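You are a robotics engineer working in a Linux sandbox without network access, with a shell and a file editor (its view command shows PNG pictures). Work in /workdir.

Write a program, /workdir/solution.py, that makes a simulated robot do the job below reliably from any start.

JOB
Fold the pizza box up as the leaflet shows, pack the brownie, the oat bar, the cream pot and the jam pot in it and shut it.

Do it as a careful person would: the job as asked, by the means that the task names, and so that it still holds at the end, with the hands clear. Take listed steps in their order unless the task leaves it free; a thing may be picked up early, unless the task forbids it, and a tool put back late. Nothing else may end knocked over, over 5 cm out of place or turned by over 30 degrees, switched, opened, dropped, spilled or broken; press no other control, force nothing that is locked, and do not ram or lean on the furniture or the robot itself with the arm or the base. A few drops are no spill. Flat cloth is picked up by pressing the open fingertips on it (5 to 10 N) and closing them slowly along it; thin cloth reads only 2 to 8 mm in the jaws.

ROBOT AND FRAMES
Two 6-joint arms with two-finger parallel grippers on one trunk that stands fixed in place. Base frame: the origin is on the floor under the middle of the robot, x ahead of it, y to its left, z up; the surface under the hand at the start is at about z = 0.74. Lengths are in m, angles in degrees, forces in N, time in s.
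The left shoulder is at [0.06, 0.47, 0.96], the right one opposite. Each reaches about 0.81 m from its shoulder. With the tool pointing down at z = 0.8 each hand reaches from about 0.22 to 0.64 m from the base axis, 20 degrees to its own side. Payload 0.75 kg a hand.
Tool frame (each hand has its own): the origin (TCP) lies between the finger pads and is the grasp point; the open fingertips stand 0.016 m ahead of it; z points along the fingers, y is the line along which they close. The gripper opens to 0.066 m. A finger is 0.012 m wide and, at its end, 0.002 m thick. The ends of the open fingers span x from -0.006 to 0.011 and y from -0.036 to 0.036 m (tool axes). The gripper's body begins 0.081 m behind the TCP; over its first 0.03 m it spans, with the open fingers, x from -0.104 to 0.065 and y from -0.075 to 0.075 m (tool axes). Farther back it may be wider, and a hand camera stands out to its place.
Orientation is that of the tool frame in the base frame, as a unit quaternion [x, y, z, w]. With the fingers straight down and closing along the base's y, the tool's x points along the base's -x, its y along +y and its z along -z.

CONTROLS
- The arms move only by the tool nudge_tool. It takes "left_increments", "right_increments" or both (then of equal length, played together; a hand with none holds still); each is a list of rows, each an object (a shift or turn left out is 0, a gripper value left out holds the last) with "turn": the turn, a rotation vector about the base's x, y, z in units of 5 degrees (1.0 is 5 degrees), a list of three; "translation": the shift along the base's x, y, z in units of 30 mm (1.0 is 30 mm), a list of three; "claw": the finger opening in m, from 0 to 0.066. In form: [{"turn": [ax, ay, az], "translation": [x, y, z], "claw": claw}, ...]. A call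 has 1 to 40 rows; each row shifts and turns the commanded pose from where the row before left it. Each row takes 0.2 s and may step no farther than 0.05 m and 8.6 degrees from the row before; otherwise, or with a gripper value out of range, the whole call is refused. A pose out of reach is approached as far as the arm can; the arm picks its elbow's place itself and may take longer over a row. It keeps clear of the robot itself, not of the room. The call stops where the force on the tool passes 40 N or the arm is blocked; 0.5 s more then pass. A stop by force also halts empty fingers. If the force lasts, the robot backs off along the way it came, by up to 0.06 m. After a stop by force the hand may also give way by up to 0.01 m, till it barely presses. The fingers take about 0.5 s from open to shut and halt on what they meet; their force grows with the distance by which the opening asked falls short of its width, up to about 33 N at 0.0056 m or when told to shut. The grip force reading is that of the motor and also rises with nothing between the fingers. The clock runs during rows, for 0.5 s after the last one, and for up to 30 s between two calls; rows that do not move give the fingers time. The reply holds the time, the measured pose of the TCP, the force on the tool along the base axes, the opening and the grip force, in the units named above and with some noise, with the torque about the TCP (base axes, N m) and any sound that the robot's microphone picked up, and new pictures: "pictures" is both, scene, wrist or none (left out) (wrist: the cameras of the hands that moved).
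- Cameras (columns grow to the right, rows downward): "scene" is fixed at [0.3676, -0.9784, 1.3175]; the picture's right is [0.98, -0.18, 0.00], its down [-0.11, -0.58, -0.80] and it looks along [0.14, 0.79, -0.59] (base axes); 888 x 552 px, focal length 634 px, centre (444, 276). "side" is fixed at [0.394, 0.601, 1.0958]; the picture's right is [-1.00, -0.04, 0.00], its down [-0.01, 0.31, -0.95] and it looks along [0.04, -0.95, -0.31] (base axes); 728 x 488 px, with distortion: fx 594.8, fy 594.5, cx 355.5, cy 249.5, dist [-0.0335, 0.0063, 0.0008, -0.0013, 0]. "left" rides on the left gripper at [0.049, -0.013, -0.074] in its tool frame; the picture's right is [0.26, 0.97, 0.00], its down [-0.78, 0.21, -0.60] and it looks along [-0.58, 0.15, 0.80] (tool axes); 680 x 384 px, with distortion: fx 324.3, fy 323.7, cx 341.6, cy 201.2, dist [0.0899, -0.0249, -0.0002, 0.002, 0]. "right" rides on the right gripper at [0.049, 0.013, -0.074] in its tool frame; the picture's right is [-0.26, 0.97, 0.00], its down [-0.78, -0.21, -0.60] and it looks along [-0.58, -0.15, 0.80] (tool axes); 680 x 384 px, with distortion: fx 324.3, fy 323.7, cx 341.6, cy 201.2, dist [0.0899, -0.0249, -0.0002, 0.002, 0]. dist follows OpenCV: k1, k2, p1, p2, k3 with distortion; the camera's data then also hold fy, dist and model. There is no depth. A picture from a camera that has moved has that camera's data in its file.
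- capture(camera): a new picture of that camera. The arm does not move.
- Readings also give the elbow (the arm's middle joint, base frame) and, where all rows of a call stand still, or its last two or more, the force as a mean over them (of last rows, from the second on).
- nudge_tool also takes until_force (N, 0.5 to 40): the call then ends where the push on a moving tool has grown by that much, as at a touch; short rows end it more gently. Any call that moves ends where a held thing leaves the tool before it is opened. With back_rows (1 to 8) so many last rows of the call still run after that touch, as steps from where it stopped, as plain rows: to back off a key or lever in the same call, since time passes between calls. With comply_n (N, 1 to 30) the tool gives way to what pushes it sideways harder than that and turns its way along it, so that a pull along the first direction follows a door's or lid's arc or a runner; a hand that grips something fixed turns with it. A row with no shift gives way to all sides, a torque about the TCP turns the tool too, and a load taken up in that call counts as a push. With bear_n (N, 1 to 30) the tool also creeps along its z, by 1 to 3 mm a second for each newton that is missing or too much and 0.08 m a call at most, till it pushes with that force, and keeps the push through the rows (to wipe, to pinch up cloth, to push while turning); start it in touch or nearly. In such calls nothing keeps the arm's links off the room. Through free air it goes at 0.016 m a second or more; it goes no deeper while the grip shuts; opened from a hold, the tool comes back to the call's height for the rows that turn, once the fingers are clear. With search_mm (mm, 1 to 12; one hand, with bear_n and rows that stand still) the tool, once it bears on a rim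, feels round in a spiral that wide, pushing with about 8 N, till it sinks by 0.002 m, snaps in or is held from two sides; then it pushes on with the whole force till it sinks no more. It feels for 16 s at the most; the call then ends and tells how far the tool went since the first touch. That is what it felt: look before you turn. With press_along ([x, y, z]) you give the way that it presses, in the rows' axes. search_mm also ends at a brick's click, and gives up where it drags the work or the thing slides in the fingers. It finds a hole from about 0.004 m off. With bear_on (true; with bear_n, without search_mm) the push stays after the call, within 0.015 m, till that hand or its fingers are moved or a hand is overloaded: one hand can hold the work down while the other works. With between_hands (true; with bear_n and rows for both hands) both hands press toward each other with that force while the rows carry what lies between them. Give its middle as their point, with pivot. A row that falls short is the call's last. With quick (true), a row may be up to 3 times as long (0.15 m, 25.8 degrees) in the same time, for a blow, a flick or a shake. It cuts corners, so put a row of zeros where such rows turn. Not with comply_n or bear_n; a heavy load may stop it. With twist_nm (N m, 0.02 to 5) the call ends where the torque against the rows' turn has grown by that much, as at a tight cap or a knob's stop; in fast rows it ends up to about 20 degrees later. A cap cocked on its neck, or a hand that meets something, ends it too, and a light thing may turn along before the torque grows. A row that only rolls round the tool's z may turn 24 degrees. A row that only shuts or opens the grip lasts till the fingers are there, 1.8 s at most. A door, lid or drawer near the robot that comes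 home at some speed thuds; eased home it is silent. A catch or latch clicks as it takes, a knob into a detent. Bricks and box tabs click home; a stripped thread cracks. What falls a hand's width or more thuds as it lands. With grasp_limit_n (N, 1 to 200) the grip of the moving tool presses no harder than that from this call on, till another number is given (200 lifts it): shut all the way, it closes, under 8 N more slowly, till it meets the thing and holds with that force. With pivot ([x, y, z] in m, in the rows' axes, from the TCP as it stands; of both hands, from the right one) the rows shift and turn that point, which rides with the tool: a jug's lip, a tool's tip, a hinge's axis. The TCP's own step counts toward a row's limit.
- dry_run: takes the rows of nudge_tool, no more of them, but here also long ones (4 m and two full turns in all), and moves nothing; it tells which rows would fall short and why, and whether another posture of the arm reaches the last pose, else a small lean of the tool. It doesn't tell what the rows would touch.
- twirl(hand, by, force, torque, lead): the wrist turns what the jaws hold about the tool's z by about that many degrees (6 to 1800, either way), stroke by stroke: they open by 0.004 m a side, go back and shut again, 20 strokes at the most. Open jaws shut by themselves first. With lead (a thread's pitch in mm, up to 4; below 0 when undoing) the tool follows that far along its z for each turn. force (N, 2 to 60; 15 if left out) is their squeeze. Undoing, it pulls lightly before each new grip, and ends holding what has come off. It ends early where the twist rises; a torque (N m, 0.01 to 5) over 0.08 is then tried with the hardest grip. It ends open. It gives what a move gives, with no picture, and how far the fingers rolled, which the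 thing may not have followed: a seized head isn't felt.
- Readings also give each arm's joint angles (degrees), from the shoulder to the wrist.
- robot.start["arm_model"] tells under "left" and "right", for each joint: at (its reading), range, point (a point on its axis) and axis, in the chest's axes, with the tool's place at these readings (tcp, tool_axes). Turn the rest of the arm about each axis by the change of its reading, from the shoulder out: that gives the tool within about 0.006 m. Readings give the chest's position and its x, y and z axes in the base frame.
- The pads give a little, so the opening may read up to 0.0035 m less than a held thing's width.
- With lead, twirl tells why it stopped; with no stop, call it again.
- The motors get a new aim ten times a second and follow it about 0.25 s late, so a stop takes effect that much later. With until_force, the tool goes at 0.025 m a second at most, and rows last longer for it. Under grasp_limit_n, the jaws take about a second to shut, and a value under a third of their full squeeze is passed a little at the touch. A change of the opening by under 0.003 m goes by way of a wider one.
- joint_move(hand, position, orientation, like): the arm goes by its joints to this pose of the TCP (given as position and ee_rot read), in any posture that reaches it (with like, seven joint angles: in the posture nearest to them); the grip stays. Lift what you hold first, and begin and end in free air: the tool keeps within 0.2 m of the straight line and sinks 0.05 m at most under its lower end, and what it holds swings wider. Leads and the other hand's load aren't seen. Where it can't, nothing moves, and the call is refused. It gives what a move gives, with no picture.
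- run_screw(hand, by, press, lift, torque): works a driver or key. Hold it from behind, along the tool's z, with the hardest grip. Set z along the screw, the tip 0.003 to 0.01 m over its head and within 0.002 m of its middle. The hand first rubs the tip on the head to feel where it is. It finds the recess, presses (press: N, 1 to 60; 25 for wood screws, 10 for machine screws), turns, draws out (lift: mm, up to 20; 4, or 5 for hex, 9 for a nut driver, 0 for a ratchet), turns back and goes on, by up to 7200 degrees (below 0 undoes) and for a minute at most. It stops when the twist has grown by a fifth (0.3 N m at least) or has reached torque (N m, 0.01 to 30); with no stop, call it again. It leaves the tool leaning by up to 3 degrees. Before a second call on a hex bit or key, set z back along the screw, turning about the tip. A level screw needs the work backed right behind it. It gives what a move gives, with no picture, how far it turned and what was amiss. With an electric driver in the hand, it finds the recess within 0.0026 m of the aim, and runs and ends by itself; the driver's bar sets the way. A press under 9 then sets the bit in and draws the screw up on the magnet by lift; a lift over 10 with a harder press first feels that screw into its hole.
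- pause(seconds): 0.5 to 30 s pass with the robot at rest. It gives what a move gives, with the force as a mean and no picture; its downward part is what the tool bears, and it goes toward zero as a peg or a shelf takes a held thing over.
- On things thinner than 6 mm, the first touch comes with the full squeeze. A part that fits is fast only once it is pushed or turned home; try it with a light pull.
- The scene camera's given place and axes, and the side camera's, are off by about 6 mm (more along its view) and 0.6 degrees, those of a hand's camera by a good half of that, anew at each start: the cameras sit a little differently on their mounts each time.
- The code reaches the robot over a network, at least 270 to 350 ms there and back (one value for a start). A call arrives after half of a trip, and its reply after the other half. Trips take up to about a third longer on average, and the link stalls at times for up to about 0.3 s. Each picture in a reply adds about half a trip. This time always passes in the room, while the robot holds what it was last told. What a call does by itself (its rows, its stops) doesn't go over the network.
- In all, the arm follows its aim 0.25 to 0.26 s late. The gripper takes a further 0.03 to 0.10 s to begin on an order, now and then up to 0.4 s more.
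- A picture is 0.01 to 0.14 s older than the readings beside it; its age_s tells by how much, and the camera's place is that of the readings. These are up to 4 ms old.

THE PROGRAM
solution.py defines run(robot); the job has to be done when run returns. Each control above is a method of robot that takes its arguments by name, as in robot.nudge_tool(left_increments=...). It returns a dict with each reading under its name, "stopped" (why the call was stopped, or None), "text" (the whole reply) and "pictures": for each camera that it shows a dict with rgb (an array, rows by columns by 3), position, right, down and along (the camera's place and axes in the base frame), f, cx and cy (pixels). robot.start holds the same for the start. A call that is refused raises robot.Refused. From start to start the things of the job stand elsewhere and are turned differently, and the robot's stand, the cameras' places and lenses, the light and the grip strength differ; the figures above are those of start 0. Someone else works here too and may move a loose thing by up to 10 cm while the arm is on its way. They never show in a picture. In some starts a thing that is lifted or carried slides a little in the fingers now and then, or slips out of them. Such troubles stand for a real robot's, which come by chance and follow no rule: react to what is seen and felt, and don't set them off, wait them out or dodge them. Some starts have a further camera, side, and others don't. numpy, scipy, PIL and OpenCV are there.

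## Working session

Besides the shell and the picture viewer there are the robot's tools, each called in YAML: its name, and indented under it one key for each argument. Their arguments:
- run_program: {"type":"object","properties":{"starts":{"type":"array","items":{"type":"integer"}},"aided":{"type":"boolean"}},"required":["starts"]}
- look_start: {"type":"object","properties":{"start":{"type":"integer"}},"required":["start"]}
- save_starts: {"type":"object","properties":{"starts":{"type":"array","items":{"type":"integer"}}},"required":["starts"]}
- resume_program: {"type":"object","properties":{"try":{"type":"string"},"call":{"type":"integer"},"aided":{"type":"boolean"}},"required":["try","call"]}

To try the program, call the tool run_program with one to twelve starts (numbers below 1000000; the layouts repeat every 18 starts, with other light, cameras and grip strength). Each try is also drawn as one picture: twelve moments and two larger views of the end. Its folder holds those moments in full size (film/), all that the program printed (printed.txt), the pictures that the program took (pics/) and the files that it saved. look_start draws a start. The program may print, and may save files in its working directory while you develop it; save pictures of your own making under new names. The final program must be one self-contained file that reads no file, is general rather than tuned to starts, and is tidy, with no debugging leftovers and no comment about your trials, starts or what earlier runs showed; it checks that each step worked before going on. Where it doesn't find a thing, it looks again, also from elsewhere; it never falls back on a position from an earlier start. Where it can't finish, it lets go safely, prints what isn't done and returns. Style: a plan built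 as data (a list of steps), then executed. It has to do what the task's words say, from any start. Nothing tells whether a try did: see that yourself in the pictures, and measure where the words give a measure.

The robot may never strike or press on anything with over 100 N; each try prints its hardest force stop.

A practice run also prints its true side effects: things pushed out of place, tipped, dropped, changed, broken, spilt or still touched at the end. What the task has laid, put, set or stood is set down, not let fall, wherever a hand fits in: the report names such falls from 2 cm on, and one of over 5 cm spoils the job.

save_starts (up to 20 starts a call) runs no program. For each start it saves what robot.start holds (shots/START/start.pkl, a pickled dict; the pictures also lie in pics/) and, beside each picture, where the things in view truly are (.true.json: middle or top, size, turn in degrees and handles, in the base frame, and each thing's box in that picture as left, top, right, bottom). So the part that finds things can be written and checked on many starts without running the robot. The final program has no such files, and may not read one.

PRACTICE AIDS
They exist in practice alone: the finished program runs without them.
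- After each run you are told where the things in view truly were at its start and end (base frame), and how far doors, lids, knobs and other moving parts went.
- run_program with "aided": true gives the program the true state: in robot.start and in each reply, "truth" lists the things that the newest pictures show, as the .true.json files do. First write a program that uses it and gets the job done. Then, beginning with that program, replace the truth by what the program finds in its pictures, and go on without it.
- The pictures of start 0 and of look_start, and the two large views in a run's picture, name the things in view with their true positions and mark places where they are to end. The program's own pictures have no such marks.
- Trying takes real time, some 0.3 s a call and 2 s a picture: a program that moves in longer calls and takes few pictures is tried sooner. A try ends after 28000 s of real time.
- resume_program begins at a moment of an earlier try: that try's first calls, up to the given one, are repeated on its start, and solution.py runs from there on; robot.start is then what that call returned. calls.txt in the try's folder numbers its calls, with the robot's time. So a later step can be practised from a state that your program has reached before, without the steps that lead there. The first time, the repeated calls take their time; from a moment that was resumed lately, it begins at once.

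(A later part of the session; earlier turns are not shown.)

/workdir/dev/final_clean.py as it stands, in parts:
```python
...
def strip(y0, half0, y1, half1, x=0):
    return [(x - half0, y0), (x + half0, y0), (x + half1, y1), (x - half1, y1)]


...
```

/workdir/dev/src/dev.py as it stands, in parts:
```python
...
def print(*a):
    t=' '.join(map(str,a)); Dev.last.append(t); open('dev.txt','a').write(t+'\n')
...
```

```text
truly, at the start (base frame, m): pizza box middle [0.463, -0.25, 0.741], turned 169.0 degrees; brownie middle [0.557, 0.091, 0.757], turned -98.0 degrees; pizza box inside top [0.462, -0.251, 0.743], turned 169.0 degrees; oat bar middle [0.535, 0.0, 0.755], turned -15.0 degrees; cream pot middle [0.449, 0.113, 0.755], turned -102.0 degrees; jam pot middle [0.431, 0.025, 0.755], turned -102.0 degrees; pizza box right side middle [0.356, -0.23, 0.741], turned to 0.0 degrees (shut 90.0, open 0.0); pizza box right front ear middle [0.378, -0.116, 0.741], turned to -0.0 degrees (shut 90.0, open 0.0); pizza box right back ear middle [0.336, -0.34, 0.741], turned to 0.0 degrees (shut 90.0, open 0.0); pizza box front wall middle [0.484, -0.138, 0.741], turned to -0.0 degrees (shut 90.0, open 0.0); pizza box wall top middle [0.488, -0.114, 0.741], turned to 0.0 degrees (shut 90.0, open 0.0); pizza box inner wall middle [0.493, -0.09, 0.741], turned to 0.0 degrees (shut 90.0, open 0.0); snack tray middle [0.494, 0.058, 0.742], turned -102.0 degrees; pizza box back wall middle [0.441, -0.361, 0.741], turned to -0.0 degrees (shut 90.0, open 0.0); pizza box left side middle [0.569, -0.27, 0.741], turned to 0.0 degrees (shut 90.0, open 0.0); pizza box left front ear middle [0.59, -0.156, 0.741], turned to -0.0 degrees (shut 90.0, open 0.0)
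truly, at the end (base frame, m): pizza box middle [0.41, -0.202, 0.741], turned -173.0 degrees; brownie middle [0.444, -0.236, 0.755], turned -84.0 degrees; pizza box inside top [0.41, -0.204, 0.743], turned -173.0 degrees; oat bar middle [0.438, -0.165, 0.753], turned -84.0 degrees; cream pot middle [0.378, -0.237, 0.753], turned 175.0 degrees; jam pot middle [0.375, -0.164, 0.753], turned -66.0 degrees; blue tea towel middle [0.45, 0.395, 0.767], its own corners [[0.509, 0.474, 0.75], [0.459, 0.427, 0.745], [0.368, 0.312, 0.746], [0.485, 0.405, 0.773]], 19% lying open; pizza box right back ear middle [0.359, -0.297, 0.763], turned to 89.3 degrees (shut 90.0, open 0.0); pizza box back wall middle [0.421, -0.294, 0.763], turned to 87.2 degrees (shut 90.0, open 0.0); pizza box right lid wing middle [0.331, -0.216, 0.765], turned to 95.7 degrees (shut 90.0, open 0.0); pizza box left back ear middle [0.483, -0.282, 0.763], turned to 89.3 degrees (shut 90.0, open 0.0); pizza box lid middle [0.411, -0.209, 0.781], turned to 94.8 degrees (shut 90.0, open 0.0); pizza box right side middle [0.324, -0.212, 0.763], turned to 89.7 degrees (shut 90.0, open 0.0); green napkin middle [0.584, 0.417, 0.76], its own corners [[0.601, 0.476, 0.745], [0.628, 0.394, 0.745], [0.564, 0.31, 0.751], [0.487, 0.45, 0.768]], 31% lying open; laundry tray middle [0.585, 0.42, 0.762], turned -90.0 degrees; pizza box left lid wing middle [0.492, -0.197, 0.765], turned to 90.0 degrees (shut 90.0, open 0.0)
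truly, parts that move: pizza box right side turns from 90 (shut) to 0 (open) degrees: 0 at the start, 0 to 146.4 on the way, 89.7 at the end; pizza box right front ear turns from 90 (shut) to 0 (open) degrees: -0 at the start, -27.9 to 142.3 on the way, 89.5 at the end; pizza box right back ear turns from 90 (shut) to 0 (open) degrees: 0 at the start, -27.9 to 143.3 on the way, 89.3 at the end; pizza box front wall turns from 90 (shut) to 0 (open) degrees: -0 at the start, -0.2 to 93.1 on the way, 89.4 at the end; pizza box wall top turns from 90 (shut) to 0 (open) degrees: 0 at the start, 0 to 112.6 on the way, 94.7 at the end; pizza box inner wall turns from 90 (shut) to 0 (open) degrees: 0 at the start, -1.1 to 110.8 on the way, 84.4 at the end; pizza box back wall turns from 90 (shut) to 0 (open) degrees: -0 at the start, -0.6 to 90.4 on the way, 87.2 at the end; pizza box left side turns from 90 (shut) to 0 (open) degrees: 0 at the start, 0 to 142.9 on the way, 89.7 at the end
The box is folded, packed and shut.

start 145: the program ran to its end; ended at 1740 s after 883 calls; force stops 2, the hardest at 41 N; side effects: none; picture: runs/106_start145/film.png
truly, at the start (base frame, m): pizza box middle [0.468, -0.283, 0.741], turned 177.0 degrees; brownie middle [0.588, 0.092, 0.757], turned -138.0 degrees; pizza box inside top [0.468, -0.284, 0.743], turned 177.0 degrees; oat bar middle [0.512, 0.037, 0.755], turned -55.0 degrees; cream pot middle [0.52, 0.179, 0.755], turned -142.0 degrees; jam pot middle [0.449, 0.123, 0.755], turned -142.0 degrees; pizza box right front ear middle [0.366, -0.162, 0.741], turned to -0.0 degrees (shut 90.0, open 0.0); pizza box wall top middle [0.475, -0.145, 0.741], turned to 0.0 degrees (shut 90.0, open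 0.0); pizza box inner wall middle [0.477, -0.12, 0.741], turned to 0.0 degrees (shut 90.0, open 0.0); pizza box front wall middle [0.474, -0.17, 0.741], turned to -0.0 degrees (shut 90.0, open 0.0); pizza box right side middle [0.36, -0.277, 0.741], turned to 0.0 degrees (shut 90.0, open 0.0); snack tray middle [0.518, 0.107, 0.742], turned -142.0 degrees; pizza box left front ear middle [0.582, -0.173, 0.741], turned to -0.0 degrees (shut 90.0, open 0.0); pizza box right back ear middle [0.354, -0.389, 0.741], turned to 0.0 degrees (shut 90.0, open 0.0); pizza box left side middle [0.576, -0.289, 0.741], turned to 0.0 degrees (shut 90.0, open 0.0); pizza box back wall middle [0.461, -0.396, 0.741], turned to -0.0 degrees (shut 90.0, open 0.0)
truly, at the end (base frame, m): pizza box middle [0.396, -0.197, 0.741], turned -172.0 degrees; brownie middle [0.428, -0.235, 0.755], turned -83.0 degrees; pizza box inside top [0.397, -0.199, 0.743], turned -172.0 degrees; oat bar middle [0.423, -0.158, 0.753], turned -81.0 degrees; cream pot middle [0.357, -0.234, 0.753], turned 133.0 degrees; jam pot middle [0.361, -0.157, 0.753], turned -141.0 degrees; blue tea towel middle [0.4, 0.394, 0.767], its own corners [[0.459, 0.474, 0.75], [0.409, 0.427, 0.745], [0.318, 0.312, 0.746], [0.435, 0.405, 0.773]], 19% lying open; pizza box right back ear middle [0.346, -0.293, 0.763], turned to 89.3 degrees (shut 90.0, open 0.0); pizza box back wall middle [0.409, -0.289, 0.763], turned to 87.2 degrees (shut 90.0, open 0.0); green napkin middle [0.535, 0.416, 0.76], its own corners [[0.551, 0.476, 0.745], [0.578, 0.393, 0.745], [0.515, 0.309, 0.751], [0.437, 0.45, 0.768]], 31% lying open; laundry tray middle [0.535, 0.42, 0.762], turned -90.0 degrees; pizza box left back ear middle [0.47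, -0.277, 0.763], turned to 89.3 degrees (shut 90.0, open 0.0); pizza box lid middle [0.397, -0.204, 0.782], turned to 94.4 degrees (shut 90.0, open 0.0); pizza box right lid wing middle [0.317, -0.213, 0.765], turned to 94.5 degrees (shut 90.0, open 0.0); pizza box right side middle [0.311, -0.209, 0.763], turned to 89.6 degrees (shut 90.0, open 0.0); pizza box left lid wing middle [0.478, -0.191, 0.765], turned to 90.5 degrees (shut 90.0, open 0.0)
truly, parts that move: pizza box right front ear turns from 90 (shut) to 0 (open) degrees: -0 at the start, -34.4 to 134.8 on the way, 89.5 at the end; pizza box wall top turns from 90 (shut) to 0 (open) degrees: 0 at the start, -0.1 to 110.5 on the way, 94.2 at the end; pizza box inner wall turns from 90 (shut) to 0 (open) degrees: 0 at the start, -1.1 to 108.7 on the way, 84.9 at the end; pizza box front wall turns from 90 (shut) to 0 (open) degrees: -0 at the start, -0.2 to 92.7 on the way, 89.3 at the end; pizza box right side turns from 90 (shut) to 0 (open) degrees: 0 at the start, 0 to 148 on the way, 89.6 at the end; pizza box left front ear turns from 90 (shut) to 0 (open) degrees: -0 at the start, -24.4 to 130.9 on the way, 89.5 at the end; pizza box right back ear turns from 90 (shut) to 0 (open) degrees: 0 at the start, -34.4 to 147.7 on the way, 89.3 at the end; pizza box left side turns from 90 (shut) to 0 (open) degrees: 0 at the start, 0 to 144.7 on the way, 89.6 at the end
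The box is folded, packed and shut.

start 146: the program ran to its end; ended at 1747 s after 871 calls; force stops 0; side effects: none; picture: runs/106_start146/film.png
truly, at the start (base frame, m): pizza box middle [0.492, -0.311, 0.741], turned 145.0 degrees; brownie middle [0.452, 0.083, 0.757], turned 147.0 degrees; pizza box inside top [0.491, -0.313, 0.743], turned 145.0 degrees; oat bar middle [0.38, 0.141, 0.755], turned -130.0 degrees; cream pot middle [0.519, 0.17, 0.755], turned 143.0 degrees; jam pot middle [0.447, 0.225, 0.755], turned 143.0 degrees; pizza box right side middle [0.403, -0.249, 0.741], turned to 0.0 degrees (shut 90.0, open 0.0); pizza box right front ear middle [0.47, -0.155, 0.741], turned to -0.0 degrees (shut 90.0, open 0.0); snack tray middle [0.449, 0.154, 0.742], turned 143.0 degrees; pizza box right back ear middle [0.339, -0.342, 0.741], turned to 0.0 degrees (shut 90.0, open 0.0); pizza box front wall middle [0.557, -0.218, 0.741], turned to -0.0 degrees (shut 90.0, open 0.0); pizza box wall top middle [0.571, -0.198, 0.741], turned to -0.0 degrees (shut 90.0, open 0.0); pizza box inner wall middle [0.585, -0.178, 0.741], turned to 0.0 degrees (shut 90.0, open 0.0); pizza box back wall middle [0.427, -0.404, 0.741], turned to -0.0 degrees (shut 90.0, open 0.0); pizza box right lid wing middle [0.283, -0.438, 0.741], turned to 0.0 degrees (shut 90.0, open 0.0); pizza box left side middle [0.581, -0.373, 0.741], turned to 0.0 degrees (shut 90.0, open 0.0)
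truly, at the end (base frame, m): pizza box middle [0.405, -0.204, 0.741], turned -173.0 degrees; brownie middle [0.437, -0.235, 0.755], turned -174.0 degrees; pizza box inside top [0.406, -0.206, 0.743], turned -173.0 degrees; oat bar middle [0.431, -0.165, 0.753], turned -84.0 degrees; cream pot middle [0.367, -0.239, 0.753], turned 59.0 degrees; jam pot middle [0.371, -0.167, 0.753], turned 150.0 degrees; blue tea towel middle [0.4, 0.445, 0.767], its own corners [[0.459, 0.524, 0.75], [0.409, 0.477, 0.745], [0.318, 0.362, 0.746], [0.435, 0.455, 0.773]], 19% lying open; pizza box right back ear middle [0.354, -0.299, 0.763], turned to 89.3 degrees (shut 90.0, open 0.0); green napkin middle [0.534, 0.467, 0.76], its own corners [[0.551, 0.526, 0.745], [0.578, 0.444, 0.745], [0.514, 0.36, 0.751], [0.437, 0.5, 0.768]], 31% lying open; pizza box back wall middle [0.416, -0.296, 0.763], turned to 87.2 degrees (shut 90.0, open 0.0); laundry tray middle [0.535, 0.47, 0.762], turned -90.0 degrees; pizza box left back ear middle [0.477, -0.285, 0.763], turned to 89.3 degrees (shut 90.0, open 0.0); pizza box lid middle [0.406, -0.211, 0.782], turned to 94.4 degrees (shut 90.0, open 0.0); pizza box right lid wing middle [0.326, -0.218, 0.766], turned to 97.0 degrees (shut 90.0, open 0.0); pizza box right side middle [0.319, -0.214, 0.763], turned to 89.8 degrees (shut 90.0, open 0.0); pizza box left lid wing middle [0.487, -0.199, 0.765], turned to 89.9 degrees (shut 90.0, open 0.0)
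truly, parts that move: pizza box right side turns from 90 (shut) to 0 (open) degrees: 0 at the start, 0 to 146.3 on the way, 89.8 at the end; pizza box right front ear turns from 90 (shut) to 0 (open) degrees: -0 at the start, -27.9 to 140.6 on the way, 89.5 at the end; pizza box right back ear turns from 90 (shut) to 0 (open) degrees: 0 at the start, -27.9 to 149.4 on the way, 89.3 at the end; pizza box front wall turns from 90 (shut) to 0 (open) degrees: -0 at the start, -0.2 to 93.1 on the way, 89.3 at the end; pizza box wall top turns from 90 (shut) to 0 (open) degrees: -0 at the start, -0 to 113.6 on the way, 95 at the end; pizza box inner wall turns from 90 (shut) to 0 (open) degrees: 0 at the start, -1.1 to 108.4 on the way, 84.1 at the end; pizza box back wall turns from 90 (shut) to 0 (open) degrees: -0 at the start, -0.9 to 89.7 on the way, 87.2 at the end; pizza box right lid wing turns from 90 (shut) to 0 (open) degrees: 0 at the start, 0 to 163.1 on the way, 97 at the end
The box is folded, packed and shut.

start 147: the program ran to its end; ended at 1804 s after 883 calls; force stops 1, the hardest at 40 N; side effects: none; picture: runs/106_start147/film.png
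truly, at the start (base frame, m): pizza box middle [0.446, -0.155, 0.741], turned -164.0 degrees; brownie middle [0.643, 0.189, 0.757], turned -143.0 degrees; pizza box inside top [0.447, -0.156, 0.743], turned -164.0 degrees; oat bar middle [0.564, 0.14, 0.755], turned -60.0 degrees; cream pot middle [0.582, 0.281, 0.755], turned -147.0 degrees; jam pot middle [0.507, 0.231, 0.755], turned -147.0 degrees; pizza box right front ear middle [0.31, -0.074, 0.741], turned to -0.0 degrees (shut 90.0, open 0.0); pizza box right side middle [0.342, -0.185, 0.741], turned to 0.0 degrees (shut 90.0, open 0.0); pizza box front wall middle [0.415, -0.046, 0.741], turned to -0.0 degrees (shut 90.0, open 0.0); pizza box wall top middle [0.408, -0.022, 0.741], turned to 0.0 degrees (shut 90.0, open 0.0); pizza box inner wall middle [0.401, 0.001, 0.741], turned to 0.0 degrees (shut 90.0, open 0.0); snack tray middle [0.575, 0.21, 0.742], turned -147.0 degrees; blue tea towel middle [0.4, 0.494, 0.767], its own corners [[0.459, 0.574, 0.75], [0.409, 0.527, 0.745], [0.318, 0.412, 0.746], [0.435, 0.505, 0.773]], 19% lying open; pizza box right back ear middle [0.374, -0.293, 0.741], turned to 0.0 degrees (shut 90.0, open 0.0); pizza box left front ear middle [0.518, -0.014, 0.741], turned to -0.0 degrees (shut 90.0, open 0.0); pizza box back wall middle [0.478, -0.264, 0.741], turned to -0.0 degrees (shut 90.0, open 0.0)
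truly, at the end (base frame, m): pizza box middle [0.399, -0.195, 0.741], turned -173.0 degrees; brownie middle [0.43, -0.231, 0.755], turned -84.0 degrees; pizza box inside top [0.399, -0.196, 0.743], turned -173.0 degrees; oat bar middle [0.427, -0.158, 0.753], turned -84.0 degrees; cream pot middle [0.361, -0.23, 0.753], turned 129.0 degrees; jam pot middle [0.364, -0.159, 0.753], turned -126.0 degrees; blue tea towel middle [0.4, 0.494, 0.767], its own corners [[0.459, 0.574, 0.75], [0.409, 0.527, 0.745], [0.318, 0.412, 0.746], [0.435, 0.505, 0.773]], 19% lying open; green napkin middle [0.535, 0.516, 0.76], its own corners [[0.551, 0.576, 0.745], [0.578, 0.493, 0.745], [0.515, 0.409, 0.751], [0.437, 0.55, 0.768]], 31% lying open; pizza box right back ear middle [0.347, -0.29, 0.763], turned to 89.3 degrees (shut 90.0, open 0.0); laundry tray middle [0.535, 0.52, 0.762], turned -90.0 degrees; pizza box back wall middle [0.41, -0.287, 0.763], turned to 87.2 degrees (shut 90.0, open 0.0); pizza box left back ear middle [0.471, -0.275, 0.763], turned to 89.3 degrees (shut 90.0, open 0.0); pizza box lid middle [0.399, -0.202, 0.783], turned to 93.8 degrees (shut 90.0, open 0.0); pizza box right lid wing middle [0.319, -0.209, 0.766], turned to 96.0 degrees (shut 90.0, open 0.0); pizza box right side middle [0.313, -0.205, 0.763], turned to 89.8 degrees (shut 90.0, open 0.0); pizza box left lid wing middle [0.48, -0.189, 0.766], turned to 90.4 degrees (shut 90.0, open 0.0)
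truly, parts that move: pizza box right front ear turns from 90 (shut) to 0 (open) degrees: -0 at the start, -27.6 to 140.6 on the way, 89.5 at the end; pizza box right side turns from 90 (shut) to 0 (open) degrees: 0 at the start, 0 to 145.9 on the way, 89.8 at the end; pizza box front wall turns from 90 (shut) to 0 (open) degrees: -0 at the start, -0.2 to 93.8 on the way, 89.3 at the end; pizza box wall top turns from 90 (shut) to 0 (open) degrees: 0 at the start, 0 to 115.3 on the way, 95 at the end; pizza box inner wall turns from 90 (shut) to 0 (open) degrees: 0 at the start, -1.1 to 108.9 on the way, 84.1 at the end; pizza box right back ear turns from 90 (shut) to 0 (open) degrees: 0 at the start, -27.6 to 147.1 on the way, 89.3 at the end; pizza box left front ear turns from 90 (shut) to 0 (open) degrees: -0 at the start, -21.4 to 132.2 on the way, 89.5 at the end; pizza box back wall turns from 90 (shut) to 0 (open) degrees: -0 at the start, -0.8 to 90.6 on the way, 87.2 at the end
The box is folded, packed and shut.
```

```bash
cd /workdir/runs; ls 106_start140 106_start140/film | head -40; head -5 106_start140/calls.txt; for s in 136 137 138 139 140 141 142 143 144 145 146 147; do echo "$s: $(grep -ciE 'leav|left the|slip|thud' 106_start$s/calls.txt) clicks=$(grep -ci click 106_start$s/calls.txt) $(cat 106_start$s/printed.txt | tr '\n' ' ' | cut -c1-100)"; done; cmp ../solution.py ../dev/final_106.py && echo same
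```

```text
106_start140:
calls.txt
film
film.png
pics
printed.txt
solution.py

106_start140/film:
00_0s.png
01_194s.png
02_426s.png
03_646s.png
04_800s.png
05_937s.png
06_1025s.png
07_1145s.png
08_1253s.png
09_1345s.png
10_1658s.png
11_1896s.png
1 3.1 s nudge_tool
2 5.7 s nudge_tool
3 6.2 s capture
4 10.6 s nudge_tool
5 10.9 s capture
136: 0 clicks=0 The box is folded, packed and shut. 
137: 0 clicks=0 The box is folded, packed and shut. 
138: 0 clicks=0 The box is folded, packed and shut. 
139: 0 clicks=0 The box is folded, packed and shut. 
140: 0 clicks=0 The box is folded, packed and shut. 
141: 0 clicks=0 The box is folded, packed and shut. 
142: 0 clicks=0 The box is folded, packed and shut. 
143: 0 clicks=0 The box is folded, packed and shut. 
144: 0 clicks=0 The box is folded, packed and shut. 
145: 0 clicks=0 The box is folded, packed and shut. 
146: 0 clicks=0 The box is folded, packed and shut. 
147: 0 clicks=0 The box is folded, packed and shut. 
same
```

View /workdir/runs/106_start140/film.png

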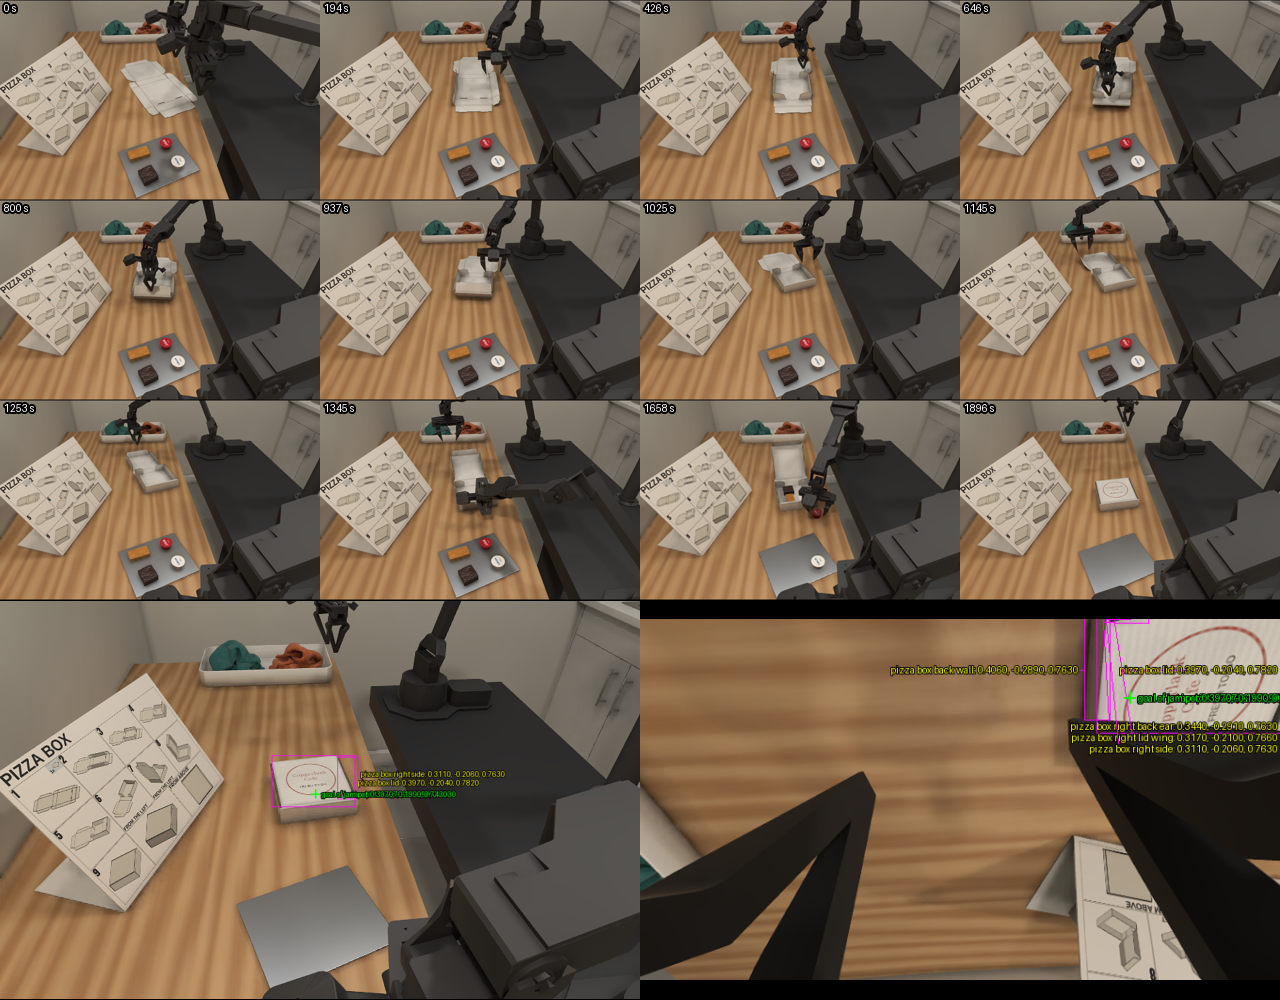

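```bash
cd /workdir/runs; python3 - <<'E'
import glob,cv2,numpy as np,os
ims=[]
for s in range(136,148):
    d=f'106_start{s}'; ps=sorted(glob.glob(d+'/pics/*.png')); 
    seq=''.join(os.path.basename(p).split('_')[1][0] for p in ps); k=seq.index('l',4) 
    print(s,len(ps),seq[k:], [l.strip() for l in open(d+'/calls.txt') if len(l.split())>4][:4])
    r=[p for p in ps if p.endswith('right.png')][-1]; im=cv2.imread(r)[0:260,190:500]; im=cv2.resize(im,(330,277)); cv2.putText(im,str(s),(4,18),0,.6,(0,0,255),2); ims.append(im)
cv2.imwrite('../dev/a.png',np.vstack([np.hstack(ims[i:i+4]) for i in (0,4,8)]))
E
```

```text
136 178 lllllsrsrrllllrrrrlllrrrrlllrrrrlllrrrrrrrrrrrrllrrs []
137 178 lllllsrsrrllllrrrrlllllrrrrlllrrrrlllrrrrrrrrrrrrllrrs []
138 193 lllllsrsrrllllrrrrlllrrrrllllllllrrrrlllrrrrrrrrrrrrllrrs []
139 178 lllllsrsrrllllrrrrlllrrrrlllllrrrrlllrrrrrrrrrrrrllrrs []
140 204 lllllsrsrrllllrrrrrrrrrrlllrrrrlllrrrrlllllrrrrrrrrrrrrllrrs []
141 176 lllllsrsrrllllrrrrlllrrrrlllrrrrlllrrrrrrrrrrrrllrrs []
142 192 lllllsrsrsrrllllrrrrrrrrlllrrrrlllrrrrlllllrrrrrrrrrrrrllrrs []
143 187 lllllsrsrsrrllllrrrrlllrrrrlllrrrrllllllrrrrrrrrrrrrllrrs []
144 181 lllllsrsrrllllrrrrlllrrrrrrrrlllrrrrrrrrrrrrllrrs []
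145 192 lllllsrsrrlllllllllrrrrlllrrrrlllrrrrllllllrrrrrrrrrrrrllrrs []
146 186 lllllsrsrrllllrrrrlllrrrrlllrrrrlllrrrrrrrrrrrrllrrs []
147 191 lllllsrsrrllllllrrrrlllrrrrllllllllrrrrlllrrrrrrrrrrrrllrrs []
```

View /workdir/dev/a.png

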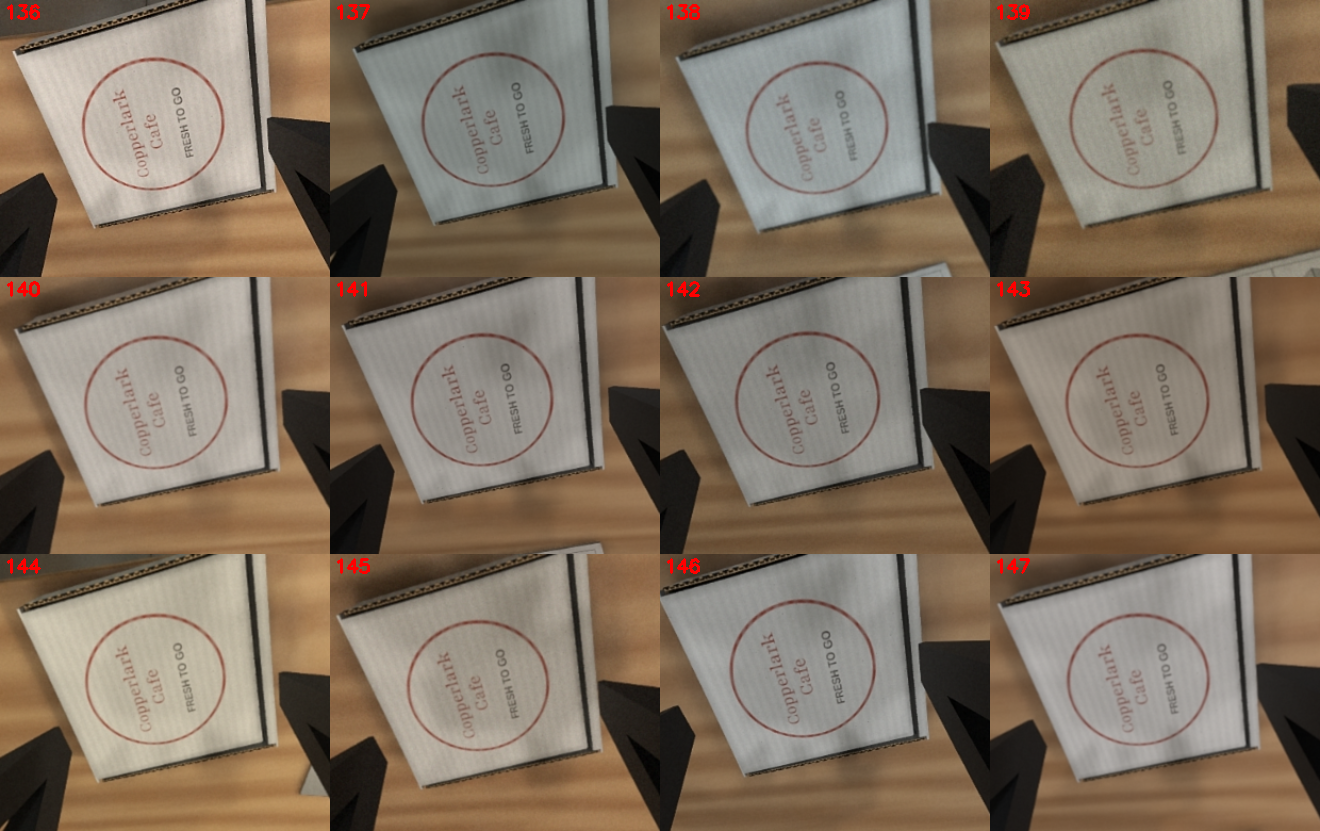

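```bash
cd /workdir/runs; python3 - <<'E'
import glob,cv2,numpy as np,os
rows=[]
for s,a,b in [(140,14,24),(142,16,24),(138,25,33),(145,10,19),(147,10,16),(147,27,35),(143,34,40),(145,37,43)]:
    d=f'106_start{s}'; ps=sorted(glob.glob(d+'/pics/*.png')); 
    seq=''.join(os.path.basename(p).split('_')[1][0] for p in ps); k=seq.index('l',4); ims=[]
    for p in ps[k+a:k+b]:
        im=cv2.resize(cv2.imread(p)[0:300,140:540],(190,143)); cv2.putText(im,f'{s} '+os.path.basename(p)[:5],(2,12),0,.4,(0,0,255),1); ims.append(im)
    while len(ims)<10: ims.append(ims[0]*0)
    rows.append(np.hstack(ims))
cv2.imwrite('../dev/a.png',np.vstack(rows))
E
```

```text
(no output)
```

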